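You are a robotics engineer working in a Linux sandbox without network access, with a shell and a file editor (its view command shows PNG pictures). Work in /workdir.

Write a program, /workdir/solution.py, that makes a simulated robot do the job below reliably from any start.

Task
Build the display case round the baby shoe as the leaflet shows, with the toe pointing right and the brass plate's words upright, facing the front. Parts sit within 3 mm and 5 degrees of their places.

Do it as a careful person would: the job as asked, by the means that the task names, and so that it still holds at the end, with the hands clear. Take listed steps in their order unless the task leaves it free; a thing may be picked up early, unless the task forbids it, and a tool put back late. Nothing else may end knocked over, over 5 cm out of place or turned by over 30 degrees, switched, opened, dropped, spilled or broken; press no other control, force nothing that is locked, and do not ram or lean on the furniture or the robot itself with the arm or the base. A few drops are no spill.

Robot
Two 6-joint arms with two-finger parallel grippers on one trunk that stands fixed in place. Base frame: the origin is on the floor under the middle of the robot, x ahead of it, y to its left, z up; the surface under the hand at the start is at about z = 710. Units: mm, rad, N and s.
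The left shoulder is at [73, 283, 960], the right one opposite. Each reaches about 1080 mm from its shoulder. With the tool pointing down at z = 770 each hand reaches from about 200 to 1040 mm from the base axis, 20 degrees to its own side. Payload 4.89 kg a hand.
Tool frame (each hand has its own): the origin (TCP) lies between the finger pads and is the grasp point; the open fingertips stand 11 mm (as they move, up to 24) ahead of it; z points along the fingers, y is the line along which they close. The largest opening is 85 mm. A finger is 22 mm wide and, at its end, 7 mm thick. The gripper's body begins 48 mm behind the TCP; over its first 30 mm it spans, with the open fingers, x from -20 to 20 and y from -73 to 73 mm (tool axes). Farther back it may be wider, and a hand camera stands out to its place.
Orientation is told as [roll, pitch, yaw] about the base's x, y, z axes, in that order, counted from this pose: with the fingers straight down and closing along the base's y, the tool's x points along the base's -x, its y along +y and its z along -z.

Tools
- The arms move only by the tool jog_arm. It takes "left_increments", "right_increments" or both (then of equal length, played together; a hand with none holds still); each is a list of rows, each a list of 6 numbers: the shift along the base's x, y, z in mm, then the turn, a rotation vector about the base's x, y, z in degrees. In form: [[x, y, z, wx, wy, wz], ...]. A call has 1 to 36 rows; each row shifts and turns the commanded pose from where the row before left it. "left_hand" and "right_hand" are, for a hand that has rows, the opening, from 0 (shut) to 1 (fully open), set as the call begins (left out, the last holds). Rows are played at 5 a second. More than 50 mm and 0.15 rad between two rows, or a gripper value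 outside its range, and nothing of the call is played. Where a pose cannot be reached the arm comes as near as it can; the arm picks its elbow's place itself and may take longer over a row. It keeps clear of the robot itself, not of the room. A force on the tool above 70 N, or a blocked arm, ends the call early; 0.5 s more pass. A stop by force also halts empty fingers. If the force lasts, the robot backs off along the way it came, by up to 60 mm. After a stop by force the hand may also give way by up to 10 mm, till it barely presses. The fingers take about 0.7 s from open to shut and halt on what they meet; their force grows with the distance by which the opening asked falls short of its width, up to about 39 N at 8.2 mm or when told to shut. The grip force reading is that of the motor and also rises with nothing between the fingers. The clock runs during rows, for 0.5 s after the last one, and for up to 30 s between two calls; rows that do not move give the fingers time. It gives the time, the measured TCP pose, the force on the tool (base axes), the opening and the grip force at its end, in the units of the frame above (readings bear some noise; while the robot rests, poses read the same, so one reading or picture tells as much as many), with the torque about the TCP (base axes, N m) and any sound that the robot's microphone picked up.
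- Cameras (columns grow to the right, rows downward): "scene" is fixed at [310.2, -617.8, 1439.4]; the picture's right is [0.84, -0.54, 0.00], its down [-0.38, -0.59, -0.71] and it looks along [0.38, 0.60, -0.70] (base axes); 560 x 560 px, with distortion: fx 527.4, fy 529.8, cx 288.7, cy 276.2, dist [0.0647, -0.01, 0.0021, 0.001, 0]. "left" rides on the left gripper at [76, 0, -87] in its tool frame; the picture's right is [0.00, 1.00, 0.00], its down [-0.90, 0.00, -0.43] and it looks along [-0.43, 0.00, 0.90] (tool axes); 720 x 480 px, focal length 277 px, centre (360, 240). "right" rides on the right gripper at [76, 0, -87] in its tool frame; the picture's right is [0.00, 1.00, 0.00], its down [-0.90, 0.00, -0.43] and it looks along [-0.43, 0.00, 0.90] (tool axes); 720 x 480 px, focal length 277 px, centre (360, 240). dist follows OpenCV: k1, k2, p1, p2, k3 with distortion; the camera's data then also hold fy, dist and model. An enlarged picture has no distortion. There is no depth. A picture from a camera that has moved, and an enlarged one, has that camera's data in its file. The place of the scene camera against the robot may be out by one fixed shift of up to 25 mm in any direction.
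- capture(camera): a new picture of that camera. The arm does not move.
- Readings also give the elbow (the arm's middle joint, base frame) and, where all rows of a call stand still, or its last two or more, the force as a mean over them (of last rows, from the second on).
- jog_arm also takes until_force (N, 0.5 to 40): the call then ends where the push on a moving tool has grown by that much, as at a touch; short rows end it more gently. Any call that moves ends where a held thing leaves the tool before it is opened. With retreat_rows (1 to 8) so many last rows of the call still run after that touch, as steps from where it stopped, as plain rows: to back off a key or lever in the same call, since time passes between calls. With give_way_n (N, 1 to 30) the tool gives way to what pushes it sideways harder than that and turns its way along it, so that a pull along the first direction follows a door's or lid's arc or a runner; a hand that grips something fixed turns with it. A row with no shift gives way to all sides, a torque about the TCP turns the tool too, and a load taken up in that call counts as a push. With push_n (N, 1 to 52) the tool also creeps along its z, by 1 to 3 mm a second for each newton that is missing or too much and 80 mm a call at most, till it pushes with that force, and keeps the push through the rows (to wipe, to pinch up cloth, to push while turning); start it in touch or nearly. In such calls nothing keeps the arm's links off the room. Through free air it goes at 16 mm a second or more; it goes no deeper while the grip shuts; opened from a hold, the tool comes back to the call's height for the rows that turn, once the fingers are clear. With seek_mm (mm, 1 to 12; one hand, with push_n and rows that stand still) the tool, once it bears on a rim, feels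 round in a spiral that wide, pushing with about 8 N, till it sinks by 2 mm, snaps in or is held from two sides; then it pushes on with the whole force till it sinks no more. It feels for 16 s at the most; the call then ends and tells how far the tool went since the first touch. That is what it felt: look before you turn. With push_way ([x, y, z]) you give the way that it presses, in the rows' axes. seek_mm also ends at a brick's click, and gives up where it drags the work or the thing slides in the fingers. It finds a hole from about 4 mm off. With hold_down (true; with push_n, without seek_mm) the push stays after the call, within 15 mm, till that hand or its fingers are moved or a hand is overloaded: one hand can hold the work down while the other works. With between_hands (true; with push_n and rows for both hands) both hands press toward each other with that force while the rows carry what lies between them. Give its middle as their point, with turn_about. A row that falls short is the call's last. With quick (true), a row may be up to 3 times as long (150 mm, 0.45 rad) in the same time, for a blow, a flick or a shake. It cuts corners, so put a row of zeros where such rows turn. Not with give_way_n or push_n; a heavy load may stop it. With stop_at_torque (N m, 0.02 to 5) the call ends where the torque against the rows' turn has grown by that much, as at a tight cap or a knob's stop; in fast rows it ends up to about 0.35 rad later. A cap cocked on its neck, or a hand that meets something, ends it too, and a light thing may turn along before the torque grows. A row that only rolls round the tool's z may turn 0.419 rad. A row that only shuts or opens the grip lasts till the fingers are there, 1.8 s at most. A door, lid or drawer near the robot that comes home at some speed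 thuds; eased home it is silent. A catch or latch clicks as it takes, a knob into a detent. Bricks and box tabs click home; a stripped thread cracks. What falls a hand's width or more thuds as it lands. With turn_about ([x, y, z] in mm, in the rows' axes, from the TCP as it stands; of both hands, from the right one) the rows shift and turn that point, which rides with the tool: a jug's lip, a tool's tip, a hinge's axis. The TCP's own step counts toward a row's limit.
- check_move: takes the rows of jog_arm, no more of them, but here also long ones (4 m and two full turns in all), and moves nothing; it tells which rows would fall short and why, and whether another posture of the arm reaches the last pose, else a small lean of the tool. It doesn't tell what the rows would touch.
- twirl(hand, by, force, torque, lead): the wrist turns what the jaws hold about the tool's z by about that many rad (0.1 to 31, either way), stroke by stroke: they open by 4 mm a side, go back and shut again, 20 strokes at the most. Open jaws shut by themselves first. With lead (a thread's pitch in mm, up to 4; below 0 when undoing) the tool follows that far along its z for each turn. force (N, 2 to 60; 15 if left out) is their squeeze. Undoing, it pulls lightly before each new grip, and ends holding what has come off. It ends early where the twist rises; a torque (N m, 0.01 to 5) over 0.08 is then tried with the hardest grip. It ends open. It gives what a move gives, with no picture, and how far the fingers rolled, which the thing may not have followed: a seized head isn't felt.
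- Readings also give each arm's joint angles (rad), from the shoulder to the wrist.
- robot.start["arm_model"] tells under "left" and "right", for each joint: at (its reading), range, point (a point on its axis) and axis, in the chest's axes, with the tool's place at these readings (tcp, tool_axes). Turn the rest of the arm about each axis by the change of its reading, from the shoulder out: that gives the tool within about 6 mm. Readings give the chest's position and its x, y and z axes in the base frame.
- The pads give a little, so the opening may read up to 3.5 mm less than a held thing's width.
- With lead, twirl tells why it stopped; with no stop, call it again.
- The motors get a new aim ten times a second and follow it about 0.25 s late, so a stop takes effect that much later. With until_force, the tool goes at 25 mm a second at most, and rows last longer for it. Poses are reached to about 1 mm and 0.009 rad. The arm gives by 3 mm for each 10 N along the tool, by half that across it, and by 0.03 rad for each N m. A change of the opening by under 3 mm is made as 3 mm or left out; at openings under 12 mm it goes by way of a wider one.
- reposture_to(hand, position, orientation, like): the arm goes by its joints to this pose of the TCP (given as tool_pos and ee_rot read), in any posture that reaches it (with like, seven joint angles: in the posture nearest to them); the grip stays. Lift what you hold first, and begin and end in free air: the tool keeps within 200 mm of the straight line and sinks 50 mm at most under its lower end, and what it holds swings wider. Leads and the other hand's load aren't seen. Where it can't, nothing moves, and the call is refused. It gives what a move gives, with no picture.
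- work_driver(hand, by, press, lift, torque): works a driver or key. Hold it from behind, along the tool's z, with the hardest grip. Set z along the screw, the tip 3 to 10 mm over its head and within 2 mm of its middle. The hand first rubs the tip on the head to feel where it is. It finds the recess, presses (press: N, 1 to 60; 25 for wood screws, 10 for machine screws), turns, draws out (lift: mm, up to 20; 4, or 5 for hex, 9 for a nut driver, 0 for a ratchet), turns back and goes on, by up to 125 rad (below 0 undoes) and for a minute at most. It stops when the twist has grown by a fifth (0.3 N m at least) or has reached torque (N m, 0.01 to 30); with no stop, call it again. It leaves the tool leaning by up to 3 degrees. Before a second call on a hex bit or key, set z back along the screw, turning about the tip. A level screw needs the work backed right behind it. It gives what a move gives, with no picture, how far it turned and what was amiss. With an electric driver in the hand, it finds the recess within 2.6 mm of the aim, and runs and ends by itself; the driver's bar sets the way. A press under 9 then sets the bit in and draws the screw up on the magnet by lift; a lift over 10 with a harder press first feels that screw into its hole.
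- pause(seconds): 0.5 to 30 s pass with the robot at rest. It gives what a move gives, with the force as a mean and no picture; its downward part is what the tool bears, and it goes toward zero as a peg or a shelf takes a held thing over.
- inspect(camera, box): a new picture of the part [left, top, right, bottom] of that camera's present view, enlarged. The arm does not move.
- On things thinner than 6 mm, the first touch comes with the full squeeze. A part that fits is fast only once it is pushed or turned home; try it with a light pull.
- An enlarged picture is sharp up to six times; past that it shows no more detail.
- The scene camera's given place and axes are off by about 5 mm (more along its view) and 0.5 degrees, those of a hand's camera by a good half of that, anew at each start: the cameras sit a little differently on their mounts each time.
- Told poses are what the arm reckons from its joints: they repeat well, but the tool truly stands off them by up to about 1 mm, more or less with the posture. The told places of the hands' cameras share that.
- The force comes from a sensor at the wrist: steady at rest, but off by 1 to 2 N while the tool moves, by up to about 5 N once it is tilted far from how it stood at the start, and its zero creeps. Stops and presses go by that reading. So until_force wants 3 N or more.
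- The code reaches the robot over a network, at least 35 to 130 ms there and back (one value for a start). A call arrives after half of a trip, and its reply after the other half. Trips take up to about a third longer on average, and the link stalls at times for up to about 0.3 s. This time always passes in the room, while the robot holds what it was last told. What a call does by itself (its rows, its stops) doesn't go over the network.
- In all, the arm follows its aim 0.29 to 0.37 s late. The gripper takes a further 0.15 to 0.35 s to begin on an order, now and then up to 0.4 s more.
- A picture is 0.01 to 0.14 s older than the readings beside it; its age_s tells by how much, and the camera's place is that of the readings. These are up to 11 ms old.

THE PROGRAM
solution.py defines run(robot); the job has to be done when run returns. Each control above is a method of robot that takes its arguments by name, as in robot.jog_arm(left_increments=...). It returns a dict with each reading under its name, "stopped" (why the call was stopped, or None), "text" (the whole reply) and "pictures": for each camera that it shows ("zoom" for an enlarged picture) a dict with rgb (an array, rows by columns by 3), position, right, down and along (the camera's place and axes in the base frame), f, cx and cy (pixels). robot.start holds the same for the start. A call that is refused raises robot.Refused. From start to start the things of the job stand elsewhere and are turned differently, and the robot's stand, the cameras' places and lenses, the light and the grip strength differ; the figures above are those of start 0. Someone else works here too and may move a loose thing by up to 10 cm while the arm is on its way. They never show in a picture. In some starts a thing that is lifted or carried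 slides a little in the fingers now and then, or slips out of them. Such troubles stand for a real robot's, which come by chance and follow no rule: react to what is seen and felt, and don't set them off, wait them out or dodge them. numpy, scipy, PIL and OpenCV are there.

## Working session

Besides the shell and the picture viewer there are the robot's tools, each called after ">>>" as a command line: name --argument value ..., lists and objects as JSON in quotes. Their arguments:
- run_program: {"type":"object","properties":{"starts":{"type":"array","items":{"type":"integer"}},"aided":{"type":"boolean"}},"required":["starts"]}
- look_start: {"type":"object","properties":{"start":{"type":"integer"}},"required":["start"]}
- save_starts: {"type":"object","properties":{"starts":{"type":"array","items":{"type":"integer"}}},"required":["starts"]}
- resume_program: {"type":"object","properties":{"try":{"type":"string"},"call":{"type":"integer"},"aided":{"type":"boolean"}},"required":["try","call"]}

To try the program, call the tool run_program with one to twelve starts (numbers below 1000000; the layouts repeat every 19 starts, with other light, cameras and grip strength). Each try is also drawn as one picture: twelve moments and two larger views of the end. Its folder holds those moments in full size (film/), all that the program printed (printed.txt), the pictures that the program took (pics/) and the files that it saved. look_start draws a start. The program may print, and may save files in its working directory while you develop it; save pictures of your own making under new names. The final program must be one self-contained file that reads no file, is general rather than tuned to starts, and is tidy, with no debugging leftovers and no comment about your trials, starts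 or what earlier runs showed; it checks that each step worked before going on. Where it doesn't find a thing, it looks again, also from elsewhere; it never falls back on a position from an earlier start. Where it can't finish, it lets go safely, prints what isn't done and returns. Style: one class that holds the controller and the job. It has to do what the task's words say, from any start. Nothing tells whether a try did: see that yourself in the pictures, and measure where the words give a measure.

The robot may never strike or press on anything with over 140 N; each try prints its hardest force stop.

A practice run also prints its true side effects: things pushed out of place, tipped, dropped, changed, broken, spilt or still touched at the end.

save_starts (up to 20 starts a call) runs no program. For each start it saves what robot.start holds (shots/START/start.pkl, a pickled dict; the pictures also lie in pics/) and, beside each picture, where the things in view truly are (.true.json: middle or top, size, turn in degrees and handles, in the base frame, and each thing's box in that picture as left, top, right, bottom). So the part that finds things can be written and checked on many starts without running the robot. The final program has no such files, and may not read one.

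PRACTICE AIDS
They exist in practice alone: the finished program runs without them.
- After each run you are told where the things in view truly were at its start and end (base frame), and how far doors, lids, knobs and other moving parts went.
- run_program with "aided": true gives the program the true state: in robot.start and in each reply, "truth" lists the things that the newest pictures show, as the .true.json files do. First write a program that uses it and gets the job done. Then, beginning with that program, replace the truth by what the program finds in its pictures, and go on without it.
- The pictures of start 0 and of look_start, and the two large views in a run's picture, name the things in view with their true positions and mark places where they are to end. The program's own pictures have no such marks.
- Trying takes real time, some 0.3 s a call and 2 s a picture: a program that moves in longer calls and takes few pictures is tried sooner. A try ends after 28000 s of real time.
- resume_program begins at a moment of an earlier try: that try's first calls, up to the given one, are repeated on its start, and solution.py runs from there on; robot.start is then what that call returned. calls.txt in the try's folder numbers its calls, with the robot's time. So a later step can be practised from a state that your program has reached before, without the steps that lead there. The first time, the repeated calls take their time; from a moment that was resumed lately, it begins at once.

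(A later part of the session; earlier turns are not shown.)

```bash
cd /workdir && cat src/55_plan.py src/40_base.py
```

```text
    # ------------------------------------------------------------ planning

    def clear(self, bodies, least, *apart):
        """Whether the bodies keep so far from the table and from all known things."""
        table = np.eye(4), np.array([solid(3000, 3000, 0, min(self.table.values()))])
        return all(gap(body, obstacle) > least for obstacle in (table, *self.bodies(*apart)) for body in bodies)

    def can_work(self, hand, pose):
        """Whether the hand reaches the pose, and also the height at which it carries a part over the others."""
        return self.in_reach(hand, pose) and self.in_reach(hand, raised(backed(pose), min(pose[2, 3] + 125, 950)))

    def has_room(self, hand, part, grip, pose, least):
        """Whether the hand can come to the pose from above and close its jaws there."""
        stops = [pose, backed(pose), shifted(backed(pose), [0, 0, 40]), shifted(backed(pose), [0, 0, 80])]
        bodies = [body for stop in stops for body in self.arm(hand, stop, grip.opening)]
        return self.clear([*bodies, (pose, hand_solids(grip.width))], least, part)

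    @staticmethod
    def effort(hand, pose):
        return abs(SIDE[hand] * yaw_of(pose) + 25) / 100 + (tilt_of(pose) / 50) ** 4

    def takings(self, part, start, holds, least):
        """The ways to take the part from a pose, easiest first, as plans that still lack their end."""
        options = []
        for hand, turn, grip in product(SIDE, part.kind.turns, holds):
            pose = start @ turn @ grip.approach
            if tilt_of(pose) < MAX_TILT:
                cost = grip.rank + self.effort(hand, pose) + 3 * (hand != self.nearer_hand(start[:3, 3]))
                cost += 4 * sum(alike(pose, failed, 15, 20) for failed in self.failed_grips)
                options.append(Plan(cost, hand, start @ turn, grip, None))
        for plan in sorted(options, key=lambda option: option.cost):
            pose = shifted(plan.start @ plan.grip.approach, [0, 0, 2.5 * plan.grip.shallow])
            if self.can_work(plan.hand, pose) and self.has_room(plan.hand, part, plan.grip, pose, least):
                yield plan

    def plan(self, part, takings, ends, least):
        """The easiest way to bring the part to one of the ends, or None."""
        best, lowest = None, np.inf
        ends = [end @ turn for end, turn in product(ends, part.kind.turns)]
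        for cost, hand, start, grip, _ in takings:
            if cost > lowest - 0.5:
                break
            options = [Plan(cost + self.effort(hand, end @ grip.pose), hand, start, grip, end)
                       for end in ends if tilt_of(end @ grip.pose) < MAX_TILT]
            for plan in sorted(options, key=lambda option: option.cost):
                pose = plan.end @ grip.pose
                if plan.cost < lowest and self.can_work(hand, pose) and self.has_room(hand, part, grip, pose, least):
                    best, lowest = plan, plan.cost
        return best

    def rests(self, part):
        """Groups of free poses on the boards to set the part down in, best first."""
        least = -LID_SKIRT if part is self.lid else 0.3
        for sites, poses in part.kind.rests:
            group = []
            for (side, site), pose in product(sites, poses):
                corners = corners_of(pose, part.kind.bounds)
                rest = self.boards[side].pose @ shifted(pose, site - np.r_[corners.mean(0)[:2], corners[:, 2].min()])
                if (self.clear([(shifted(rest, [0, 0, 1]), part.kind.bounds)], least, part)
                        and self.clear([(rest, part.kind.bounds)], 5, part, *self.boards.values())):
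                    group.append(rest)
            yield group

    def plan_rescue(self, part, least):
        """A way to stand the part on a board or else to lay it so that a second grip can do that."""
        holds = part.kind.spare_grips
        takings = list(self.takings(part, part.pose, holds, least))
        upright, *halfway = self.rests(part)
        if tilt_of(part.pose) < 10:
            return self.plan(part, takings, [rest for rest in upright if norm((rest - part.pose)[:3, 3]) > 15], 0.5)
        if plan := self.plan(part, takings, upright, 0.5):
            return plan
        for rests in halfway:
            plans = filter(None, (self.plan(part, takings, [rest], 0.5) for rest in rests))
            for plan in sorted(plans, key=lambda option: option.cost):
                if self.plan(part, self.takings(part, plan.end, holds, 0.5), upright, 3.0):
                    return plan
        return None

    def route(self, goal):
        """Poses of the hand that take the held part to the goal, rising as the things on the way call for."""
        part, hand = self.held.part, self.held.hand
        start, end = self.read_pose(hand), goal @ inv(self.held.pose)

        def passes(pose):
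            load = pose @ self.held.pose, part.kind.bounds
            return self.clear([load, *self.arm(hand, pose, self.opening(hand))], HEADROOM)

        steps = [start, *between(start, shifted(end, [0, 0, start[2, 3] - end[2, 3]]), 20)]
        heights, height = [], start[2, 3]
        for pose in steps:
            while height < 1100 and not passes(self.drawn_in(hand, raised(pose, height))):
                height += 3
            heights.append(height)
        heights = heights[1:] + [max(height, end[2, 3])]
        return [self.drawn_in(hand, raised(pose, height)) for pose, height in zip(steps, heights)] + [end]



# ---------------------------------------------------------------- the job

class CaseBuilder:
    """Drives both arms and builds the case. A step that goes wrong raises RuntimeError and is tried anew."""

    def __init__(self, robot):
        self.robot = robot
        self.reading = robot.start
        self.mounts = {hand: [] for hand in SIDE}
        self.lens_offset = {hand: np.eye(4) for hand in SIDE}
        self.table = {hand: TABLE_HEIGHT for hand in SIDE}
        self.lens = {hand: robot.start["pictures"][hand] for hand in SIDE}
        for hand in SIDE:
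            self.note_camera(hand, self.lens[hand])
        self.plinth, self.boards, self.parts = make_plinth(), {side: make_board(side) for side in SIDE}, make_parts()
        self.plate, self.shoe, self.posts, self.lid = self.parts[1], self.parts[2], self.parts[3:7], self.parts[-1]
        self.bases = [self.plinth, *self.boards.values()]
        self.things = self.bases + self.parts
        self.unsurveyed = ["right", "left"]
        self.doubtful = []
        self.held = None
        self.failed_grips = []
        self.slid_from = {}

    # ------------------------------------------------------------ moving

    def read_pose(self, hand):
        roll, pitch, yaw = np.degrees(self.reading[f"{hand}_ee_rot"])
        return frame(self.reading[f"{hand}_tool_pos"], yaw, pitch, roll)

    def opening(self, hand):
        return self.reading[f"{hand}_grip_width"]

    def upthrust(self, hand):
        return self.reading[f"{hand}_contact_force"][2]

    def play(self, hand, rows, **options):
        """Plays rows in as many calls as they need; tells whether all of them ran in full."""
        for k in range(0, len(rows), 36):
            self.reading = self.robot.jog_arm(**{f"{hand}_increments": rows[k:k + 36]}, **options)
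            if self.reading["stopped"] or any(key.startswith(f"{hand} hand ") for key in self.reading):
                return False
        return True

    def move(self, hand, *goals, pace=40.0, **options):
        """Moves through the goals at the pace (mm a row) and lets the arm settle."""
        rows, pose = [], self.read_pose(hand)
        for goal in goals:
            for step in between(pose, goal, pace):
                turn = Rotation.from_matrix(step[:3, :3] @ pose[:3, :3].T).as_rotvec(degrees=True)
                rows.append(np.r_[step[:3, 3] - pose[:3, 3], turn].tolist())
                pose = step
        return self.play(hand, rows + [[0.0] * 6] * 2, **options)

    def shift(self, hand, offset, **options):
        return self.move(hand, shifted(self.read_pose(hand), offset), **options)

    def steer(self, hand, goal, point=(0, 0, 0), **options):
        """Brings a point that rides with the hand to where the goal puts it.
        A turn too small for the arm to make is left out."""
        now = self.read_pose(hand)
        if norm(delta_of(inv(now) @ goal)[3:]) < 0.008:
            return self.shift(hand, apply(goal, point) - apply(now, point), **options)
        return self.move(hand, goal, **options)

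    def set_jaws(self, hand, opening):
        self.play(hand, [[0.0] * 6] * 4, **{f"{hand}_hand": float(np.clip(opening / FULL_OPENING, 0, 1))})

    def aloft(self, hand, pose):
        """The pose, lifted till hand and wrist pass over everything."""
        lowest = min(corners_of(at, box[None])[:, 2].min() for at, boxes in self.arm(hand, pose, 20) for box in boxes)
        tops = [corners_of(item.pose, item.kind.bounds)[:, 2].max() + 12 for item in self.known()]
        return shifted(pose, [0, 0, max(lowest, SAFE_HEIGHT, *tops) - lowest])

    def drawn_in(self, hand, pose):
        """The pose, or else the first one on the way toward the shoulder that is in reach."""
        way = (self.shoulder(hand) - pose[:3, 3]) * [1, 1, 0]
        poses = (shifted(pose, distance * way / norm(way)) for distance in range(0, 150, 4))
        return next((nearer for nearer in poses if self.in_reach(hand, nearer)), pose)

    def cross(self, hand, *goals):
        """Lifts a hand to a safe height and takes it to poses at or above that."""
        poses = [self.drawn_in(hand, self.aloft(hand, pose)) for pose in (self.read_pose(hand), *goals)]
        if not self.move(hand, *poses):
            raise RuntimeError(f"the {hand} arm was stopped on its way")

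    def park(self, hand):
        rest = frame((420, SIDE[hand] * 520, 1000))
        if not alike(self.read_pose(hand), rest, 10, 5):
            self.cross(hand, rest)

    def travel(self, hand, goal):
        self.park(OTHER[hand])
        self.cross(hand, goal)

    def shoulder(self, hand):
        return np.add(self.robot.start["chest position"], self.robot.start["arm_model"][hand]["point"][0])

    def wrist(self, hand, pose):
        """The pose of the link behind the hand: x runs along it to the hand, y along the elbow's axis."""
        wrist = shifted(pose, WRIST_TO_TCP * pose[:3, 2])
        x, y, _ = wrist[:3, 3] - self.shoulder(hand)
        heading = np.arctan2(y, x) + SIDE[hand] * np.arcsin(min(1, WRIST_OFFSET / np.hypot(x, y)))
        forward = np.array([np.cos(heading), np.sin(heading), 0])
        return frame(wrist[:3, 3], *np.degrees([heading, np.arctan2(forward @ pose[:3, 2], pose[2, 2])]))

    def arm(self, hand, pose, opening):
        """The bodies of a hand and its wrist."""
        return [(pose, hand_solids(round(opening))), (self.wrist(hand, pose), wrist_solids(SIDE[hand]))]

    def in_reach(self, hand, pose):
        wrist, yaw = self.wrist(hand, pose), yaw_of(pose)
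        stretch = norm(apply(wrist, [-WRIST_LINK, SIDE[hand] * WRIST_OFFSET, 0]) - self.shoulder(hand))
        roll = yaw + wrap(-yaw_of(inv(pose) @ wrist) - yaw)
        return max(abs(yaw), abs(roll)) < MAX_ROLL and tilt_of(pose) < MAX_TILT and stretch <= ARM_STRETCH

    # ------------------------------------------------------------ looking

    def note_camera(self, hand, picture):
        """Gives the camera's told pose, and notes how it sits on the hand."""
        pose = frame(picture["position"])
        pose[:3, :3] = Rotation.from_matrix(np.stack([picture[k] for k in ("right", "down", "along")], 1)).as_matrix()
        if len(self.mounts[hand]) < 12:
            self.mounts[hand].append(inv(self.read_pose(hand)) @ pose)
        return pose

    def mount(self, hand):
        """The camera's true pose in the hand's frame."""
        first = self.mounts[hand][0]
        return first @ nudge(np.mean([delta_of(inv(first) @ m) for m in self.mounts[hand]], 0)) @ self.lens_offset[hand]

    def look(self, hand, points):
        """A picture from the hand's camera, enlarged on the points to at most four pixels a millimetre."""
        lens = self.lens[hand]
        size = np.array(lens["rgb"].shape[1::-1])
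        whole = View(None, self.read_pose(hand) @ self.mount(hand), lens["f"], np.array([lens["cx"], lens["cy"]]), ())
        pixels, depths = project(whole, points)
        low, high = np.clip([pixels.min(0) - 8, pixels.max(0) + 8], 0, size)
        share = np.clip(max(*(high - low) / size, lens["f"] / np.median(depths) / 4), 1 / 6, 1)
        span = np.minimum(np.ceil(share * size / [3, 2]) * [3, 2], size)
        corner = np.clip(np.rint((low + high - span) / 2), 0, size - span)
        picture = self.robot.inspect(camera=hand, box=[int(v) for v in (*corner, *(corner + span))])["pictures"]["zoom"]
        pose = self.note_camera(hand, picture) @ self.lens_offset[hand]
        image = cv2.GaussianBlur(picture["rgb"].astype(np.float32), (0, 0), 0.7)
        screens = [(pose @ inv(self.mount(hand)), hand_solids(self.opening(hand))[1:]),
                   (self.read_pose(OTHER[hand]), hand_solids(self.opening(OTHER[hand])))]
        return View(image, pose, picture["f"], np.array([picture["cx"], picture["cy"]]) - 0.5, screens)

    def vantage(self, hand, point, distance, yaw=0.0, pitch=0.0):
        """A pose in reach that shows the point clear of the fingers; if need be the hand leans back, and turns less."""
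        for share, farther, lean in product((1, 0.8, 0.6, 0.3), (0, 100), range(0, 45, 3)):
            pose = frame((0, 0, 0), share * yaw, pitch - lean)
            pose[:3, 3] = point - apply(pose @ self.mount(hand), (distance + farther) * np.array([0, -0.26, 0.966]))
            if self.in_reach(hand, pose) and self.in_reach(hand, self.aloft(hand, pose)):
                return pose
        raise RuntimeError(f"the {hand} camera cannot be brought to look there")

    def look_round(self, points, distance):
        """Pictures of the points from several sides."""
        middle = np.mean(points, 0)
        hand, poses, views = self.nearer_hand(middle), [], []
        for yaw, pitch in ((100, -20), (50, -25), (0, 0), (0, -35), (-50, -25), (-95, -20)):
            pose = self.vantage(hand, middle, distance, -SIDE[hand] * yaw, pitch)
            if not any(alike(pose, other, 30, 10) for other in poses):
                self.travel(hand, pose)
                if not poses:
                    self.set_jaws(hand, FULL_OPENING)
                poses.append(pose)
                views.append(self.look(hand, points))
        return views

    def nearer_hand(self, point):
        return "left" if point[1] > (0 if self.plinth.pose is None else self.plinth.pose[1, 3] / 2) else "right"
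```

```bash
cd /workdir && cat src/60_build.py
```

```text
    # ------------------------------------------------------------ picking and carrying

    def pick(self, part, plan, look):
        """Takes the part, if asked after looking at it from above and once more from close by."""
        hand, grip, part.pose = plan.hand, plan.grip, plan.start
        self.travel(hand, backed(part.pose @ grip.approach))
        self.set_jaws(hand, grip.opening)
        for slack in (6.0, 3.0):
            if look:
                self.confirm(hand, part, slack)
            target = part.pose @ grip.approach
            if not self.steer(hand, backed(target), pace=5, until_force=6):
                break
        else:
            self.steer(hand, target, pace=3, until_force=5)
        if not alike(self.read_pose(hand), target, 3, 3):
            self.failed_grips.append(target)
            self.move(hand, backed(self.read_pose(hand), 20), pace=8)
            raise self.lose(part, "has something in the fingers' way")
        if grip.shallow:
            self.graze(hand, grip)
        self.close_jaws(hand, part, grip)
        pose = inv(self.read_pose(hand)) @ target @ inv(grip.pose)
        pose[1, 3] -= apply(pose @ grip.pose, [0, 0, -12])[1]
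        self.held = SimpleNamespace(part=part, hand=hand, grip=grip, pose=pose, stuck=False)
        if not max(EMPTY_OPENING, 0.75 * grip.width) < self.opening(hand) < grip.opening - 4:
            self.failed_grips.append(target)
            self.let_go()
            raise self.lose(part, "is not between the jaws")

    def close_jaws(self, hand, part, grip):
        """Shuts the jaws; on the soft shoe only till they hold it, for a hard grip would squash it to one side."""
        for opening in np.arange(grip.width - 3, 0, -3) if part is self.shoe else [0]:
            self.set_jaws(hand, opening)
            if self.reading[f"{hand}_gripper_force"] > 2.5:
                break

    def graze(self, hand, grip):
        """Feels for the ground beside a flat part, and rises so far that the closing fingertips just clear it."""
        growth = (fingertip_lead(grip.width) - fingertip_lead(grip.opening)) * self.read_pose(hand)[2, 2]
        self.shift(hand, [0, 0, -growth - 4.5], pace=0.5, until_force=3.5)
        self.shift(hand, [0, 0, growth + 0.5], pace=1)

    def held_pose(self):
        return self.read_pose(self.held.hand) @ self.held.pose

    def carry(self, goal):
        hand, path = self.held.hand, self.route(goal)
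        if not (self.shift(hand, [0, 0, 18], pace=4, until_force=20) and self.move(hand, *path, pace=20)):
            raise RuntimeError(f"the way of the {self.held.part.name} was cut short")

    def let_go(self):
        hand = self.held.hand
        self.set_jaws(hand, self.held.grip.opening)
        self.held = None
        self.move(hand, backed(self.read_pose(hand), 45), pace=8)
        self.cross(hand)

    # ------------------------------------------------------------ fitting

    def sight_held(self, hand):
        """A picture of the held part from either hand, and the plinth's pose
        as the edges that will guide the part show it in that picture."""
        part = self.held.part
        part.pose = self.held_pose()
        self.confirm(hand, self.plinth)
        mouth = shifted(part.place, [0, 0, part.kind.entry])
        guides = guide_shape(apply(mouth, corners_of(np.eye(4), part.kind.bounds) * [1, 1, 0]))
        others = self.screens(self.plinth, *(self.posts if mouth[2, 3] > POST_HEIGHT / 2 else ()))
        view = self.look(hand, [*corners_of(part.pose, part.kind.bounds, 10), *apply(self.plinth.pose, guides.points)])
        spans = {0: (1.6, 0.2), 1: (1.6, 0.2), 5: (0.009, 0.003)}
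        pose = sweep([view], guides, self.plinth.pose, mouth, spans, others)
        fit = refine([view], guides, pose, mouth, np.array([1, 1, 0.05, 1e-4, 1e-4, 0.003]), others, self.plinth.pose)
        if fit.count < 50:
            return view, self.plinth.pose
        if fit.support < 0.7:
            raise RuntimeError(f"the place of the {part.name} is not in order")
        return view, fit.pose

    def fit_held(self, views):
        """Finds how the part sits in the fingers: it may have slid or swung in the plane of the pads,
        and a round part may have turned between them."""
        part = self.held.part
        pose, shape, others = self.held_pose(), part.kind.pressed, self.screens(part)
        pivot = inv(self.held.pose) @ frame((0, 0, -12))
        rounded = part is self.shoe or part is self.lid
        sigmas = np.array([4, 1, 4, 0.05, 0.1, 0.05] if rounded else [4, 1, 4, 0.005, 0.1, 0.005])
        best = Fit(pose, 0.0, 0)
        ever_wider = [(2.5, 0.025, 0), (9, 0.15, 0)] + [(18, 0.3, k / 3) for k in (0, 1, -1, 2, -2, 3, -3)]
        for shift, swing, swung in ever_wider:
            if swung and best.support > 0.65:
                break
            spans = {0: (shift, shift / 12), 2: (shift, shift / 12), 4: (swing, swing / 12)}
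            spans.update({5: (0.2 if part is self.lid else 0.08, 0.02)} if rounded else {1: (1.5, 0.5)})
            guess = changed(pose, pivot, [0, 0, 0, 0, swung, 0])
            fit = refine(views, shape, sweep(views, shape, guess, pivot, spans, others), pivot, sigmas, others, guess)
            if fit.support > best.support + 0.04:
                best = fit
        if self.opening(self.held.hand) < EMPTY_OPENING or not self.convincing(views[-1], part, best, others):
            raise RuntimeError(f"the {part.name} is not seen in the fingers")
        part.pose, self.held.pose = best.pose, self.held.pose @ inv(pose) @ best.pose

    def bring_other_hand(self):
        """Brings the free hand to where it sees the held part from the side, and names it."""
        other, middle = OTHER[self.held.hand], corners_of(self.held_pose(), self.held.part.kind.bounds).mean(0)
        self.cross(other, self.vantage(other, middle, 390, yaw_of(self.plinth.pose) - SIDE[other] * 55, -50))
        return other

    def measure_held(self):
        """Looks at the held part over its place, and gives the pose of the plinth to aim by. A hand's own camera
        sees little of a sheet or of the shoe, so the other hand looks at these too, from the side."""
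        part, hand = self.held.part, self.held.hand
        if not (is_sheet(part) or part is self.shoe):
            self.fit_held([self.look(hand, corners_of(self.held_pose(), part.kind.bounds, 10))])
            return self.sight_held(hand)[1]
        side, seen = self.sight_held(self.bring_other_hand())
        self.park(OTHER[hand])
        view, base = self.sight_held(hand)
        self.fit_held([view, side._replace(pose=base @ inv(seen) @ side.pose)])
        return base

    def line_up(self, place):
        """Gives the held part's seat, once the part is seen to hang over it."""
        part, hand, grip = self.held.part, self.held.hand, self.held.grip
        for _ in range(4):
            seat = self.measure_held() @ place
            hover = shifted(seat, [0, 0, part.kind.entry + 12])
            if not (alike(inv(self.held.pose), grip.pose, 18, 10)
                    and self.has_room(hand, part, grip, seat @ inv(self.held.pose), -2)):
                raise RuntimeError(f"the {part.name} has slid too far in the fingers")
            miss = delta_of(inv(hover) @ part.pose)
            if norm(miss[:2]) < 4 and abs(miss[2]) < 9 and norm(miss[3:]) < (0.035 if part is self.shoe else 0.02):
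                return seat
            if not (self.guide(raised(hover, part.pose[2, 3]), 4) and self.guide(hover, 4)):
                raise RuntimeError(f"the {part.name} met something over its place")
        raise RuntimeError(f"the {part.name} does not come to rest in the fingers")

    def guide(self, pose, pace, force=5.0):
        """Brings the held part to a pose, stopping at a touch."""
        held = self.held
        return self.steer(held.hand, pose @ inv(held.pose), held.pose[:3, 3], pace=pace, until_force=force)

    def held_miss(self, seat):
        return (self.held_pose() - seat)[:3, 3]

    def hover_at(self, pose):
        """Brings the held part to a pose in free air, from above, as exactly as the arm can."""
        for again in range(3):
            if again:
                self.shift(self.held.hand, [0, 0, 4], pace=4)
            if not self.guide(pose, 3):
                return False
            if norm(self.held_miss(pose)[:2]) < 0.45:
                break
        return True

    def thread_pane(self, seat):
        """Runs a pane down its grooves: one corner first, then against that post, then the other corner.
        It must hang free all the way, for a push on a corner would turn it in the fingers."""
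        hand, half = self.held.hand, self.held.part.kind.bounds[0, 1, 1]
        side = np.sign(apply(inv(self.held.pose) @ self.mount(hand), [0, 0, 0])[1])
        lean = frame(roll=-side * np.degrees(2.6 / half)) @ frame((0, -side * half, 0))
        if not self.hover_at(seat @ frame((0, side * (half - 1.5), POST_HEIGHT + 3)) @ lean):
            return False
        limit = self.upthrust(hand) + 2.0
        for offset in ([0, 0, -6.5], 2.8 * side * seat[:3, 1], [0, 0, -6]):
            if not self.shift(hand, offset, pace=1, until_force=4) or self.upthrust(hand) > limit:
                return False
        return (self.guide(shifted(seat, [0, 0, POST_HEIGHT - 11]), 1.5, 4) and self.upthrust(hand) < limit
                and self.shift(hand, [0, 0, -10], pace=1.5, until_force=4) and self.upthrust(hand) < limit
                and self.shift(hand, [0, 0, 14 - self.held_miss(seat)[2]], pace=3, until_force=5))

    def insert(self, seat):
        """Lowers the held part till it is felt to rest, and any but a pane more firmly if it hangs on a bevel.
        Tells whether it came to its seat, or a pane so near that the grooves see to the rest."""
        part = self.held.part
        if is_pane(part):
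            ready, forces, leeway = self.thread_pane(seat), [5], 20
        else:
            ready = self.hover_at(shifted(seat, [0, 0, part.kind.entry + 3]))
            forces, leeway = [5, 12], 2.8 if part.kind.entry else 4.0
        for force in forces if ready else []:
            self.shift(self.held.hand, [0, 0, -3.5 - self.held_miss(seat)[2]], pace=0.8, until_force=force)
            if self.held_miss(seat)[2] < 2.2:
                break
        return self.held_miss(seat)[2] < leeway

    def put(self, place):
        part, hand = self.held.part, self.held.hand
        self.carry(self.plinth.pose @ shifted(place, [0, 0, part.kind.entry + HEADROOM + 1]))
        for aside in (0, 0, 0.8, -0.8):
            seat = self.line_up(place)
            if self.insert(seat @ frame((aside, 0, 0))):
                part.pose = seat
                self.let_go()
                return
            self.shift(hand, [0, 0, part.kind.entry + 10 - self.held_miss(seat)[2]], pace=4)
        raise RuntimeError(f"the {part.name} does not go into its place")

    def check(self, hand, part):
        """Looks whether the part that was let go sits in its place, the plate with its words to the front."""
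        corners = corners_of(part.pose, part.kind.bounds)
        side = np.sign(part.place[1, 3]) or SIDE[hand]
        self.cross(hand, self.vantage(hand, corners.mean(0), 300, yaw_of(self.plinth.pose) - side * 35, -15))
        part.fitted = True
        self.confirm(hand, self.plinth)
        self.confirm(hand, part)
        if not self.in_place(part):
            raise self.lose(part, "sits off its place")
        if part is self.plate and lettering([self.look(hand, corners)], part.kind.shape, part.pose) <= 1:
            raise self.lose(part, "does not show its words")

    def install(self, part, plan):
        place = inv(self.plinth.pose) @ plan.end
        self.pick(part, plan, True)
        self.put(place)
        self.check(plan.hand, part)
        if all(other.fitted != (other is self.lid) for other in self.parts):
            self.doubtful.append(self.plinth)

    # ------------------------------------------------------------ setting parts right

    def lower(self, depth):
        """Lowers the held part till it touches; gives the height of the hand."""
        self.shift(self.held.hand, [0, 0, -depth], pace=1.5, until_force=4)
        if self.opening(self.held.hand) < EMPTY_OPENING:
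            raise RuntimeError(f"the {self.held.part.name} has slipped out")
        return self.read_pose(self.held.hand)[2, 3]

    def measure_askew(self):
        """Finds how a pane sits that the jaws have caught by a corner only."""
        part, hand = self.held.part, self.held.hand
        pose, pivot, others = self.held_pose(), inv(self.held.pose) @ frame((0, 0, -20)), self.screens(part)
        corners = corners_of(pose, part.kind.bounds, 30)
        views = [self.look(hand, corners), self.look(self.bring_other_hand(), corners)]
        self.park(OTHER[hand])
        for turn in (0.45, 0.2, 0.08):
            pose = sweep(views, part.kind.shape, pose, pivot, {axis: (turn, turn / 15) for axis in (3, 4, 5)}, others)
        fit = hone(views, part.kind.shape, pose, others)
        if fit.support > 0.7:
            self.held.pose = inv(self.read_pose(hand)) @ fit.pose

    def set_down(self, rest):
        """Sets the held part down on a board. A sheet is felt into its rack, at the spot where it goes deepest."""
        part, hand = self.held.part, self.held.hand
        self.carry(shifted(rest, [0, 0, 2 * HEADROOM]))
        if is_pane(part) and self.opening(hand) > self.held.grip.width + 0.4:
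            self.measure_askew()
        floor, heights = (rest @ inv(self.held.pose))[2, 3], {}
        asides = sorted(np.linspace(-4.5, 4.5, 11), key=abs) if is_sheet(part) and abs(rest[2, 0]) < 0.5 else ()
        for aside in (*asides, None):
            offset = min(heights, key=heights.get, default=0) if aside is None else aside
            self.hover_at(shifted(rest @ frame((offset, 0, 0)), [0, 0, self.held_miss(rest)[2] - 3]))
            heights[offset] = self.lower(self.held_miss(rest)[2] + 20)
            if aside is None or heights[offset] < floor + 6:
                break
            self.shift(hand, [0, 0, 8], pace=4)
        part.pose, part.lost = self.held_pose(), True
        self.let_go()

    def rescue(self, part):
        """Brings a part from any pose to a better one on a board; tells whether there was a way."""
        plan = part.rescues < MAX_RESCUES and (self.plan_rescue(part, 0.5) or self.plan_rescue(part, -1.0))
        if plan:
            part.fitted, part.rescues = False, part.rescues + 1
            self.pick(part, plan, False)
            self.set_down(plan.end)
        return bool(plan)

    def empty_hand(self):
        """Sets what is still held down on a board or, failing that, gently on what is below it."""
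        part, hand = self.held.part, self.held.hand
        self.set_jaws(hand, 0)
        if self.opening(hand) > EMPTY_OPENING:
            grip = self.held.grip._replace(pose=inv(self.held.pose))
            for rests in () if self.held.stuck else self.rests(part):
                if plan := self.plan(part, [Plan(0, hand, None, grip, None)], rests, -2):
                    self.held.stuck = True
                    self.set_down(plan.end)
                    return
            self.lower(corners_of(self.held_pose(), part.kind.bounds)[:, 2].min() - TABLE_HEIGHT + 20)
        part.pose, part.lost = self.held_pose(), True
        self.let_go()

    # ------------------------------------------------------------ bringing things within reach

    def shortfall(self, base, placed):
        """How far the plinth or a board has to come forward for the hands to reach the parts at their poses."""
        def reached(distance, part, pose):
            pose = shifted(pose, (5 - distance) * base.pose[:3, 0])
            return any(self.can_work(self.nearer_hand(part.pose[:3, 3]), pose @ turn @ grip.pose)
                       for grip, turn in product(part.kind.grips, part.kind.turns) if grip.rank == 0)

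        return next((d for d in range(0, 260, 10) if all(reached(d, *pair) for pair in placed)), 0)

    def pull_plinth(self, distance):
        """Draws the plinth nearer by its slot, keeping between the boards. Where an upright hand doesn't reach,
        a leaning one takes the slot by its ends; that grip holds for a short stroke only."""
        hand = self.nearer_hand(self.plinth.pose[:3, 3])
        grip, opening = frame((SLOT_X, 0, 26.5), -90 * SIDE[hand]), 26
        if not self.can_work(hand, self.plinth.pose @ grip):
            grip = frame((SLOT_X, 0, 2), 0, -30) @ frame((11, 0, fingertip_lead(SLOT_LENGTH)))
            opening, distance = FULL_OPENING, 35
        self.travel(hand, self.plinth.pose @ grip)
        self.set_jaws(hand, opening)
        for slack, height in ((6.0, 40), (3.0, 0)):
            self.confirm(hand, self.plinth, slack)
            if not self.steer(hand, shifted(self.plinth.pose @ grip, [0, 0, height]), pace=4, until_force=6):
                raise self.lose(self.plinth, "has something in the fingers' way")
        self.set_jaws(hand, 0)
        before = self.read_pose(hand)
        lane = apply(inv(self.plinth.pose), [board.pose[:3, 3] for board in self.boards.values()])[:, 1].mean()
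        stroke = [-distance, np.clip(lane, -distance / 7, distance / 7)]
        if self.opening(hand) > EMPTY_OPENING:
            self.shift(hand, self.plinth.pose[:3, :2] @ stroke, pace=5, until_force=35)
        self.set_jaws(hand, opening)
        self.note(self.plinth, shifted(self.plinth.pose, (self.read_pose(hand) - before)[:3, 3] * [1, 1, 0]))
        self.cross(hand)
        self.confirm(hand, self.plinth, 10.0)

    def slide_board(self, hand, distance):
        """Slides a board along itself, with two fingertips pressed on its free front part."""
        board = self.boards[hand]
        spots_to_press = [board.pose @ frame((x, 0, fingertip_lead(FULL_OPENING) + 10)) for x in (-100, -130, -70, -40)]
        pose = next((pose for pose in spots_to_press if self.clear(self.arm(hand, pose, FULL_OPENING), 5)), None)
        if pose is None:
            raise RuntimeError(f"there is no room to slide the {board.name}")
        self.travel(hand, pose)
        self.set_jaws(hand, FULL_OPENING)
        if not self.move(hand, pose, pace=5, until_force=6):
            raise self.lose(board, "has something in the fingers' way")
        self.shift(hand, [0, 0, -15], pace=1, until_force=6)
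        self.move(hand, push_n=15)
        self.shift(hand, distance * board.pose[:3, 0], pace=4, push_n=15)
        self.cross(hand)
        self.note(board, board.pose @ frame((distance, 0, 0)))
        self.review(board)

    def return_board(self, hand):
        """Slides a board back, till it is seen about where it stood."""
        distance = apply(inv(self.boards[hand].pose), self.slid_from[hand])[0]
        if distance > 15:
            self.slide_board(hand, distance)
        else:
            del self.slid_from[hand]

    # ------------------------------------------------------------ the whole job

    def neighbours(self, part, room):
        """The loose or later parts within so much room over the part or over its seat, the latest first."""
        spans = [(shifted(pose, [0, 0, 15]), part.kind.bounds) for pose in (part.pose, self.plinth.pose @ part.place)]
        return [other for other in reversed(self.known(part, *self.bases))
                if (other.stage > part.stage or not other.fitted)
                and any(gap(span, (other.pose, other.kind.bounds)) < room for span in spans)]

    def attempt(self, part):
        """Fits the part, or first brings it to where it can be taken; tells whether there was a way."""
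        seat = self.plinth.pose @ part.place
        if self.neighbours(part, -4.5):
            return False
        for least in (1.5, -1.0):
            if plan := self.plan(part, self.takings(part, part.pose, part.kind.grips, least), [seat], least):
                self.install(part, plan)
                return True
        hand = self.nearer_hand(part.pose[:3, 3])
        racked = any(alike(self.boards[hand].pose @ frame(site) @ turn, part.pose, 10, 8)
                     for (side, site), turn in product(RACK_SITES, part.kind.turns) if side == hand)
        standing = [(other, other.pose) for other in self.parts if not other.fitted and tilt_of(other.pose) < 10]
        if racked and (distance := self.shortfall(self.boards[hand], standing)):
            self.slid_from.setdefault(hand, self.boards[hand].pose[:3, 3])
            self.slide_board(hand, -distance)
            return True
        return any(self.takings(part, seat, part.kind.grips, -1.0)) and self.rescue(part)

    def advance(self, due):
        """Gets on with one of the parts of a step of the leaflet, or else moves what stands in their way."""
        if any(self.attempt(part) for part in due):
            return
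        if not any(self.rescue(other) for other in self.neighbours(due[0], 30)):
            raise self.lose(due[0], "lies where no grip can take it")

    def step(self):
        """Does the next thing that the job calls for; tells whether nothing was left to do."""
        lost = [item for item in self.things if item.lost]
        todo = [part for part in self.parts if not part.fitted]
        if self.held:
            self.empty_hand()
        elif self.unsurveyed and not self.plinth.lost:
            self.survey(self.unsurveyed[0])
            del self.unsurveyed[0]
        elif lost:
            self.find(min(lost, key=lambda item: item.kind.glazed))
        elif self.doubtful:
            self.review(self.doubtful.pop())
        elif todo:
            seats = [(part, self.plinth.pose @ part.place) for part in todo]
            if len(todo) > 4 and (distance := self.shortfall(self.plinth, seats)):
                self.pull_plinth(distance + 5)
            else:
                self.advance([part for part in todo if part.stage == todo[0].stage])
        elif self.slid_from:
            self.return_board(next(iter(self.slid_from)))
        else:
            return True
        return False

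    def build(self):
        """Works step by step; after a setback it looks at everything again before it goes on."""
        setbacks = []
        for _ in range(MAX_STEPS):
            try:
                if self.step():
                    break
            except (RuntimeError, self.robot.Refused) as trouble:
                setbacks.append(str(trouble))
                self.doubtful = self.known(*self.parts)
                if setbacks.count(str(trouble)) >= MAX_SETBACKS:
                    break
        self.withdraw()
        missing = [part.name for part in self.parts if not part.fitted]
        if missing:
            print(f"Not fitted: {', '.join(missing)}.", *(f"Last trouble: {reason}." for reason in setbacks[-1:]))

    def withdraw(self):
        """Leaves both hands empty and clear of the work."""
        for hand in (*SIDE, *SIDE):
            try:
                if self.held:
                    self.empty_hand()
                self.park(hand)
            except (RuntimeError, self.robot.Refused) as trouble:
                print(f"While withdrawing: {trouble}.")


def run(robot):
    CaseBuilder(robot).build()
```

```bash
cd /workdir && cat src/50_find.py; cat dev/mk.sh; cat dev/log.py; ls runs | tail -15
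```

```text
    # ------------------------------------------------------------ finding things

    def known(self, *apart):
        """The things that stand somewhere and whose poses can be trusted."""
        names = [item.name for item in apart] + ([self.held.part.name] if self.held else [])
        return [item for item in self.things if not item.lost and item.name not in names]

    def screens(self, *items):
        """What may hide the items."""
        held = [self.held.part] if self.held and self.held.part is not items[0] else []
        return [(other.pose, other.kind.shape.solids) for other in self.known(*items) + held]

    def bodies(self, *apart):
        return [(item.pose, item.kind.bounds) for item in self.known(*apart)]

    @staticmethod
    def lose(item, reason):
        """Marks a thing to be searched for, and gives the error to raise."""
        item.lost, item.fitted = True, False
        return RuntimeError(f"the {item.name} {reason}")

    def bears(self, base, part):
        """Whether the part is built on the plinth or stands on a board."""
        if base is self.plinth:
            return part.fitted
        return (np.abs(apply(inv(base.pose), part.pose[:3, 3])) < [150, 120, 7]).all()

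    def note(self, item, pose):
        """Notes a thing's pose; what the plinth or a board bears goes with it."""
        if item.place is None and item.pose is not None:
            for part in self.known(*self.bases):
                if self.bears(item, part):
                    part.pose = pose @ inv(item.pose) @ part.pose
        item.pose, item.lost = pose, False

    def match(self, view, item, guess, slack, rise):
        """The pose of a resting thing within the slack (mm) of the guess and within the rise of its height,
        or None if the view doesn't show it. A sheet may lean in its rack."""
        shape, others = item.kind.shape, self.screens(item)
        pivot = inv(guess) @ frame(guess[:3, 3], yaw_of(guess))
        radius = norm(apply(inv(pivot), shape.points)[:, :2], axis=1).max()
        turn, lean = min(0.14, slack / radius), 0.08 if is_sheet(item) and not item.fitted else 0.004
        spans = {0: (slack, slack / 10), 1: (slack, slack / 10), 2: (rise, rise / 2),
                 4: (lean, 0.02), 5: (turn, turn / 5)}
        pose = sweep([view], shape, guess, pivot, spans, others)
        fit = refine([view], shape, pose, pivot, np.array([slack, slack, rise, 0.004, lean, turn]) / 2, others, guess)
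        return fit.pose if self.convincing(view, item, fit, others) else None

    def convincing(self, view, item, fit, others):
        """Whether the edges fit, and the colours too unless nearly all edges do or the hand shades the thing."""
        if fit.count < 25 or fit.support < 0.62:
            return False
        return (fit.support > 0.9 or self.held is not None and item is self.held.part
                or paint_match(view, item.kind.shape, fit.pose, others) >= 0.25)

    def recognise(self, hand, item, guess, slack=6.0):
        """Looks for a thing at about the guess, from where the hand is, and notes its pose."""
        rise = 0.3 if item is self.shoe else slack / 2
        levels = self.table[hand] + np.array([0, BOARD_HEIGHT, BOARD_HEIGHT + LID_REST])
        drop = min(corners_of(guess, item.kind.bounds)[:, 2].min() - levels, key=abs)
        if item is not self.plinth and abs(drop) < 4 and tilt_of(guess) < 2:
            guess, rise = shifted(guess, [0, 0, -drop]), 0.3
        pose = self.match(self.look(hand, corners_of(guess, item.kind.bounds, slack)), item, guess, slack, rise)
        if pose is not None:
            self.note(item, pose)
        return pose is not None

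    def confirm(self, hand, item, slack=3.0):
        if not self.recognise(hand, item, item.pose, slack):
            raise self.lose(item, "is not where it should be")

    def scan(self, hand, item, centre, reach):
        """Searches round a point for the plinth, a board or the upright shoe, from where the hand is."""
        view = self.look(hand, table_patch(centre, reach, 80))
        height = self.table[hand] + (PLINTH_HEIGHT if item is self.plinth else BOARD_HEIGHT)
        yaws = range(0, 360, 4) if item is self.shoe else range(-60, 61, 2)
        others = self.bodies(item, *(self.bases if item is self.shoe else self.parts))
        guesses = search(view, item.kind.outline, centre, reach, [frame((0, 0, height), yaw) for yaw in yaws], 12)
        guesses = [guess for guess in guesses if all(gap((guess, item.kind.bounds), other) > -3 for other in others)]
        return any(self.recognise(hand, item, guess, 8.0) for guess in guesses[:4])

    def follow_loose(self, views, centre):
        """Looks after the loose parts round a point, which a falling part may have pushed aside or over."""
        for part in self.known(*self.bases):
            if not part.fitted and norm(part.pose[:2, 3] - centre[:2]) < 135:
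                fit = hone(views, part.kind.shape, part.pose, self.screens(part))
                part.lost = fit.count > 100 and fit.support < 0.6
                if is_sheet(part) and fit.support > 0.78:
                    part.pose = fit.pose

    def locate(self, part, centre):
        """Searches round a point for a part that may lie any way round, and then looks at it closely."""
        wide = self.look_round(table_patch(centre, 135, 70), 330)
        self.follow_loose(wide, centre)
        shape, others, rivals = part.kind.shape, self.screens(part), self.bodies(part, *self.bases)

        def plausible(fit, views, least, least_for_tipped_shoe):
            tipped = part is self.shoe and tilt_of(fit.pose) > 40
            return (fit.support > (least_for_tipped_shoe if tipped else least) and fit.count > 100
                    and inside(apply(fit.pose, shape.points), rivals, 1.5).mean() < 0.65
                    and np.mean([paint_match(view, shape, fit.pose, others) for view in views]) > 0.22)

        def merit(fit):
            return lettering(close, shape, fit.pose, others) if part is self.plate else fit.count * (fit.support - 0.5)

        guesses = hunt(wide, part.kind.outline, centre, 170, self.bodies(part))
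        if part.pose is not None:
            guesses.append(part.pose)
        fits = sorted((hone(wide, shape, guess, others) for guess in guesses), key=lambda fit: -fit.support)
        for rough in [fit for fit in fits if plausible(fit, wide, 0.78, 0.7)][:2]:
            close = self.look_round(corners_of(rough.pose, part.kind.bounds, 8), 300)
            fits = [hone(close, shape, rough.pose @ alias, others) for alias in part.kind.aliases]
            if best := max((fit for fit in fits if plausible(fit, close, 0.75, 0.55)), key=merit, default=None):
                self.note(part, min((best.pose @ turn for turn in part.kind.turns), key=tilt_of))
                part.fitted = self.in_place(part)
                return True
        return False

    def find(self, item):
        """Searches where the thing was last seen and then the whole table."""
        areas = [(x, y) for y in (0, 240, -240, 480, -480) for x in (850, 620)]
        if item.pose is not None:
            areas = [item.pose[:2, 3], *sorted(areas, key=lambda area: norm(area - item.pose[:2, 3]))]
        for centre in areas:
            if item.place is not None:
                if self.locate(item, centre):
                    return
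                continue
            hand = self.nearer_hand(centre)
            for yaw in (0, 50):
                self.travel(hand, self.vantage(hand, [*centre, TABLE_HEIGHT + 20], 450, -SIDE[hand] * yaw))
                self.set_jaws(hand, FULL_OPENING)
                if self.scan(hand, item, centre, 230):
                    return
        raise RuntimeError(f"the {item.name} is nowhere to be seen")

    def calibrate(self, hand):
        """Finds how the camera really sits on the hand, from views of the plinth from several sides.
        A view that disagrees with the others is left out."""
        shape, sights = self.plinth.kind.shape, []
        for yaw, pitch in ((0, -25), (0, 0), (45, 0), (90, 0), (80, -25), (40, -25)):
            self.travel(hand, self.vantage(hand, apply(self.plinth.pose, [-10, 0, 0]), 300, -SIDE[hand] * yaw, pitch))
            view = self.look(hand, apply(self.plinth.pose, shape.points))
            rough = self.match(view, self.plinth, self.plinth.pose, 10.0, 5.0)
            if rough is not None:
                fit = refine([view], shape, rough, np.eye(4), np.array([5, 5, 5, 0.02, 0.02, 0.02]))
                sights.append((view.pose, fit.pose))

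        def misses(x):
            return np.concatenate([delta_of(inv(frame(x[6:9], x[9])) @ camera @ nudge(x[:6]) @ inv(camera) @ seen)
                                   * [1, 1, 1, 200, 200, 200] for camera, seen in sights] + [x[:3] / 20])

        while len(sights) >= 4:
            result = least_squares(misses, np.r_[np.zeros(6), self.plinth.pose[:3, 3], yaw_of(self.plinth.pose)])
            worst = np.abs(result.fun[:-3]).argmax()
            if abs(result.fun[worst]) < (1.2 if len(sights) > 4 else 2.0):
                self.lens_offset[hand] = self.lens_offset[hand] @ nudge(result.x[:6])
                self.note(self.plinth, frame(result.x[6:9], result.x[9]))
                self.table[hand] = result.x[8] - PLINTH_HEIGHT
                return
            del sights[worst // 6]
        raise self.lose(self.plinth, f"is not seen alike from all sides by the {hand} camera")

    def survey(self, hand):
        """Calibrates a hand's camera on the plinth and finds the board on its side, with the parts on it."""
        self.calibrate(hand)
        board, centre = self.boards[hand], apply(self.plinth.pose, [-60, SIDE[hand] * 300, 0])
        self.travel(hand, frame((centre[0] - 130, centre[1] - SIDE[hand] * 30, 1060), 0, -12))
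        if not self.scan(hand, board, centre, 220):
            self.find(board)
        packed = [part for part in self.parts if part.home and part.home[0] == hand]
        for part in packed:
            self.note(part, board.pose @ frame(part.home[1]))
        for part in packed:
            part.lost = not self.recognise(hand, part, part.pose)
        if self.shoe.lost:
            self.scan(hand, self.shoe, board.pose[:2, 3], 180)

    def in_place(self, part):
        """Whether the part was last seen in its place. Only the shoe has nothing to guide it there and must be
        judged finely. Heights are seen less well, and the ends of a pane are hidden in the grooves."""
        middle = frame(corners_of(np.eye(4), part.kind.bounds).mean(0))
        finely = part is self.shoe and not self.posts[0].fitted
        leeway = [1.9, 1.9, 3] if finely else [2.8, 8 if is_pane(part) else 2.8, 4]
        seat = self.plinth.pose @ part.place
        misses = [delta_of(inv(seat @ turn @ middle) @ part.pose @ middle) for turn in part.kind.turns]
        return any(norm(miss[:3] / leeway) < 1 and np.degrees(norm(miss[3:])) < (3 if finely else 4) for miss in misses)

    def review(self, base):
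        """Looks whether the plinth or a board, and the parts on and round it, are still where they were."""
        hand, middle = self.nearer_hand(base.pose[:3, 3]), apply(base.pose, [0, 0, 30])
        self.travel(hand, self.vantage(hand, middle, 380, yaw_of(base.pose) - SIDE[hand] * 30, -10))
        self.set_jaws(hand, FULL_OPENING)
        self.confirm(hand, base, 6.0)
        eye = (self.read_pose(hand) @ self.mount(hand))[:3, 3]
        for part in self.known(*self.bases):
            nearest = min(self.known(*self.parts), key=lambda other: norm((other.pose - part.pose)[:2, 3]))
            points = apply(part.pose, part.kind.shape.points)
            covered = np.any([hidden(eye, points, *screen, 1.0) for screen in self.screens(part)], 0).mean() > 0.6
            if nearest is not base or covered:
                continue
            if not self.recognise(hand, part, part.pose, 3.0) or (part.fitted and not self.in_place(part)):
                part.lost, part.fitted = True, False

#!/bin/bash
cd /workdir; cat src/*.py > dev/final.py; cat dev/final.py dev/log.py "$@" > solution.py; python -m py_compile solution.py && wc -l dev/final.py


import sys, pickle, traceback, time as _time
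from PIL import Image
np.set_printoptions(suppress=True,linewidth=220,precision=2)
_t0=[]; CAP=6000
_L=open('log.txt','w'); _n=[0]
def L(*a): print(*a,file=_L,flush=True)
def P(p): return '[%.1f %.1f %.1f | y%.1f t%.1f]'%(*p[:3,3],yaw_of(p),tilt_of(p))
def D(p): return delta_of(p)*[1,1,1,57.3,57.3,57.3]
_conv=CaseBuilder.convincing
def conv(self,view,item,fit,others):
    ok=_conv(self,view,item,fit,others); _n[0]+=1; sh=item.kind.shape
    L(f'  #{_n[0]} {"ok " if ok else "BAD"} {item.name} s={fit.support:.2f} n={fit.count} p={paint_match(view,sh,fit.pose,others):.2f}',P(fit.pose), '' if item.pose is None else np.round(D(inv(item.pose)@fit.pose),1))
    pickle.dump((cv2.imencode('.jpg',np.clip(view.image+.5,0,255).astype(np.uint8),[1,97])[1],*view[1:],item.name,fit.pose,item.pose,others,None if self.held is None else self.held.pose),open(f'v{_n[0]:03d}.pkl','wb'))
    return ok
CaseBuilder.convincing=conv
_play=CaseBuilder.play
def play(self,hand,rows,**o):
    r=_play(self,hand,rows,**o); g=self.reading
    if not r or 'until_force' in o or any('hand' in k for k in o) or 'push_n' in o:
        L(f'    c{_c[0]} t={g["time_s"]:.0f} {hand[0]} d={np.sum(rows,0)[:3]} at',P(self.read_pose(hand)),'F',g[hand+'_contact_force'],'w',g[hand+'_grip_width'],*[f'{k}={v:.2f}' for k,v in o.items() if 'hand' in k],('STOP '+str(g['stopped']).replace('the force on the tool changed by as much as was asked','touch').replace('stopped in ','').split('; the commanded')[0][:130]) if not r else '')
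    for k in g:
        if k.startswith(hand+' hand '): L('    KEY',k,g[k])
    if 'sound' in g['text'] or 'heard' in g['text']: L('    SOUND',[l for l in g['text'].split('\n') if 'sound' in l or 'heard' in l])
    return r
CaseBuilder.play=play
def trace(name,fmt=lambda self,a,r:''):
    f=getattr(CaseBuilder,name)
    def g(self,*a,**k):
        L(f'> {name}',*[x.name if hasattr(x,'name') else x for x in a if isinstance(x,(str,SimpleNamespace))],f'c{_c[0]}')
        try: r=f(self,*a,**k)
        except RuntimeError as e: L(f'! {name}: {e}'); raise
        s=fmt(self,a,r)
        if s: L(f'< {name}',s)
        return r
    setattr(CaseBuilder,name,g)
for n in ('install','find','pull_plinth','line_up','review','empty_hand','slide_board','set_down','rescue','survey','measure_askew','follow_loose'):
    if hasattr(CaseBuilder,n): trace(n)
trace('calibrate',lambda s,a,r:f'{D(s.lens_offset[a[0]])} {P(s.plinth.pose)}')
_refine=refine; _last=[None]
def refine(*a,**k):
    _last[0]=_refine(*a,**k); return _last[0]
def TP(name):
    """true pose of a thing's origin (tilt ignored)"""
    for t in _T:
        if t['name']==name: yield frame(t['centre'],t['yaw']+90),t['tilt']
_sh=CaseBuilder.sight_held
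def sh(self,hand):
    try: v,p=_sh(self,hand); return v,p
    finally:
        f=_last[0]; m=shifted(self.held.part.place,[0,0,self.held.part.kind.entry]); L(f'  guides {hand[0]} s={f.support:.2f} n={f.count}',np.round(D(inv(self.plinth.pose@m)@f.pose@m),2)[[0,1,2,5]])
CaseBuilder.sight_held=sh
def true_miss(self,part,tag):
    if not _T: return
    self.robot.capture(camera='scene'); pl=[p for t in _T if 'plinth' in t['name'] for p,_ in TP(t['name'])]
    if not pl: return
    seat=pl[0]@frame((8,0,0))@part.place; c=corners_of(self.held_pose() if self.held else part.pose,part.kind.bounds).mean(0)
    t=min(_T,key=lambda t:norm(np.array(t.get('centre',[0,0,0]))-c)); d=D(inv(seat)@frame(t['centre'],t['yaw']+90))
    L('  TRUE',tag,t['name'],d[:3],'yaw %.1f'%wrap(d[5],90),'tilt',t['tilt'])
_ha=CaseBuilder.hover_at
def ha(self,pose):
    r=_ha(self,pose); L('  hover miss',self.held_miss(pose)); true_miss(self,self.held.part,'hover'); return r
CaseBuilder.hover_at=ha
_lg=CaseBuilder.let_go
def lg(self):
    p=self.held.part
    if p is self.shoe: true_miss(self,p,'down')
    _lg(self); true_miss(self,p,'free')
CaseBuilder.let_go=lg
trace('insert',lambda s,a,r:f'{r} {s.held_miss(a[0])}')
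trace('check',lambda s,a,r:f'{a[1].name} {min((D(inv(s.plinth.pose@a[1].place@t)@a[1].pose) for t in a[1].kind.turns),key=norm)}')
_c=[0]
trace('plan_rescue',lambda s,a,r:'NONE' if r is None else f'{r.hand} cost {r.cost:.1f} rank {r.grip.rank:.1f} skew {tilt_of(inv(r.grip.pose)@r.grip.approach):.0f} hand {P(r.start@r.grip.approach)} -> {P(r.end@r.grip.pose)} part {P(r.end)}')
_step=CaseBuilder.step
def snapshot(self):
    st={k:v for k,v in vars(self).items() if k in('mounts','lens_offset','table','unsurveyed','failed_grips','slid_from')}
    held=None if self.held is None else {**vars(self.held),'part':self.held.part.name,'grip':tuple(self.held.grip)}
    pickle.dump(dict(st=st,lens={h:{k:self.lens[h][k] for k in('f','cx','cy')} for h in SIDE},things={t.name:{k:v for k,v in vars(t).items() if k in('pose','lost','fitted')} for t in self.things},
        held=held,doubtful=[t.name for t in self.doubtful],start={k:self.robot.start[k] for k in('chest position','arm_model')},call=_c[0]),open(f'state{_c[0]}.pkl','wb'))
def step(self):
    snapshot(self)
    try: return _step(self)
    except Exception as e: L(f'!! c{_c[0]} {e}'); raise
CaseBuilder.step=step
_lr=CaseBuilder.look_round
def lr(self,*a):
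    V=_lr(self,*a); _n[0]+=1; L(f'  round #{_n[0]} {len(V)} views c{_c[0]}')
    pickle.dump(dict(views=[(cv2.imencode('.jpg',np.clip(v.image+.5,0,255).astype(np.uint8),[1,97])[1],*v[1:]) for v in V],things={t.name:t.pose for t in self.known()},points=a[0],truth=list(_T)),open(f'r{_n[0]:03d}.pkl','wb')); return V
CaseBuilder.look_round=lr
_hone=hone
def hone(views,shape,pose,others=()):
    f=_hone(views,shape,pose,others)
    if f.support>0.65 or sys._getframe(1).f_code.co_name in('follow_loose','measure_askew'): L(sys._getframe(1).f_code.co_name[:3],f'   hone s={f.support:.3f} n={f.count} p={np.mean([paint_match(v,shape,f.pose,others) for v in views]):.2f}',P(f.pose))
    return f
trace('locate',lambda s,a,r:f'{r} {P(a[0].pose) if r else ""} fitted={a[0].fitted}')
def revive(robot,blob):
    import base64; S=pickle.loads(base64.b64decode(blob)); robot=Count(robot)
    pic=dict(position=[0,0,0],right=[1,0,0],down=[0,1,0],along=[0,0,1],rgb=np.zeros((480,720,3)))
    robot.start={**robot.start,**S['start'],'pictures':{h:{**S['lens'][h],**pic} for h in SIDE}}
    b=CaseBuilder(robot); vars(b).update(S['st']); _c[0]=S['call']; N={t.name:t for t in b.things}
    for n,d in S['things'].items(): vars(N[n]).update(d)
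    b.doubtful=[N[n] for n in S['doubtful']]
    if S['held']: b.held=SimpleNamespace(**{**S['held'],'part':N[S['held']['part']],'grip':Grip(*S['held']['grip'])})
    return b
_T=[]
def TR(name): return [(t['centre'],t['yaw']+90,t['tilt']) for t in _T if t['name']==name]
class Count:
    def __init__(s,r): s.r=r; s.start=r.start; s.Refused=r.Refused
    def __getattr__(s,n):
        def f(**k):
            _t0.append(_time.time())
            if _t0[-1]-_t0[0]>CAP: raise TimeoutError('dev cap')
            _c[0]+=1; r=getattr(s.r,n)(**k)
            if 'truth' in r and r['truth']: _T[:]=r['truth']['things'] if isinstance(r['truth'],dict) else r['truth']
            return r
        return f
_run=run
def run(robot):
    t=_time.time()
    try: _run(Count(robot))
    except Exception: L(traceback.format_exc()); print(traceback.format_exc()[-150:])
    L('real',_time.time()-t)
030_start241
031_start237
032_start221
033_start250
033_start251
033_start252
033_start253
033_start254
033_start255
033_start256
033_start257
033_start258
033_start259
033_start260
033_start267
```

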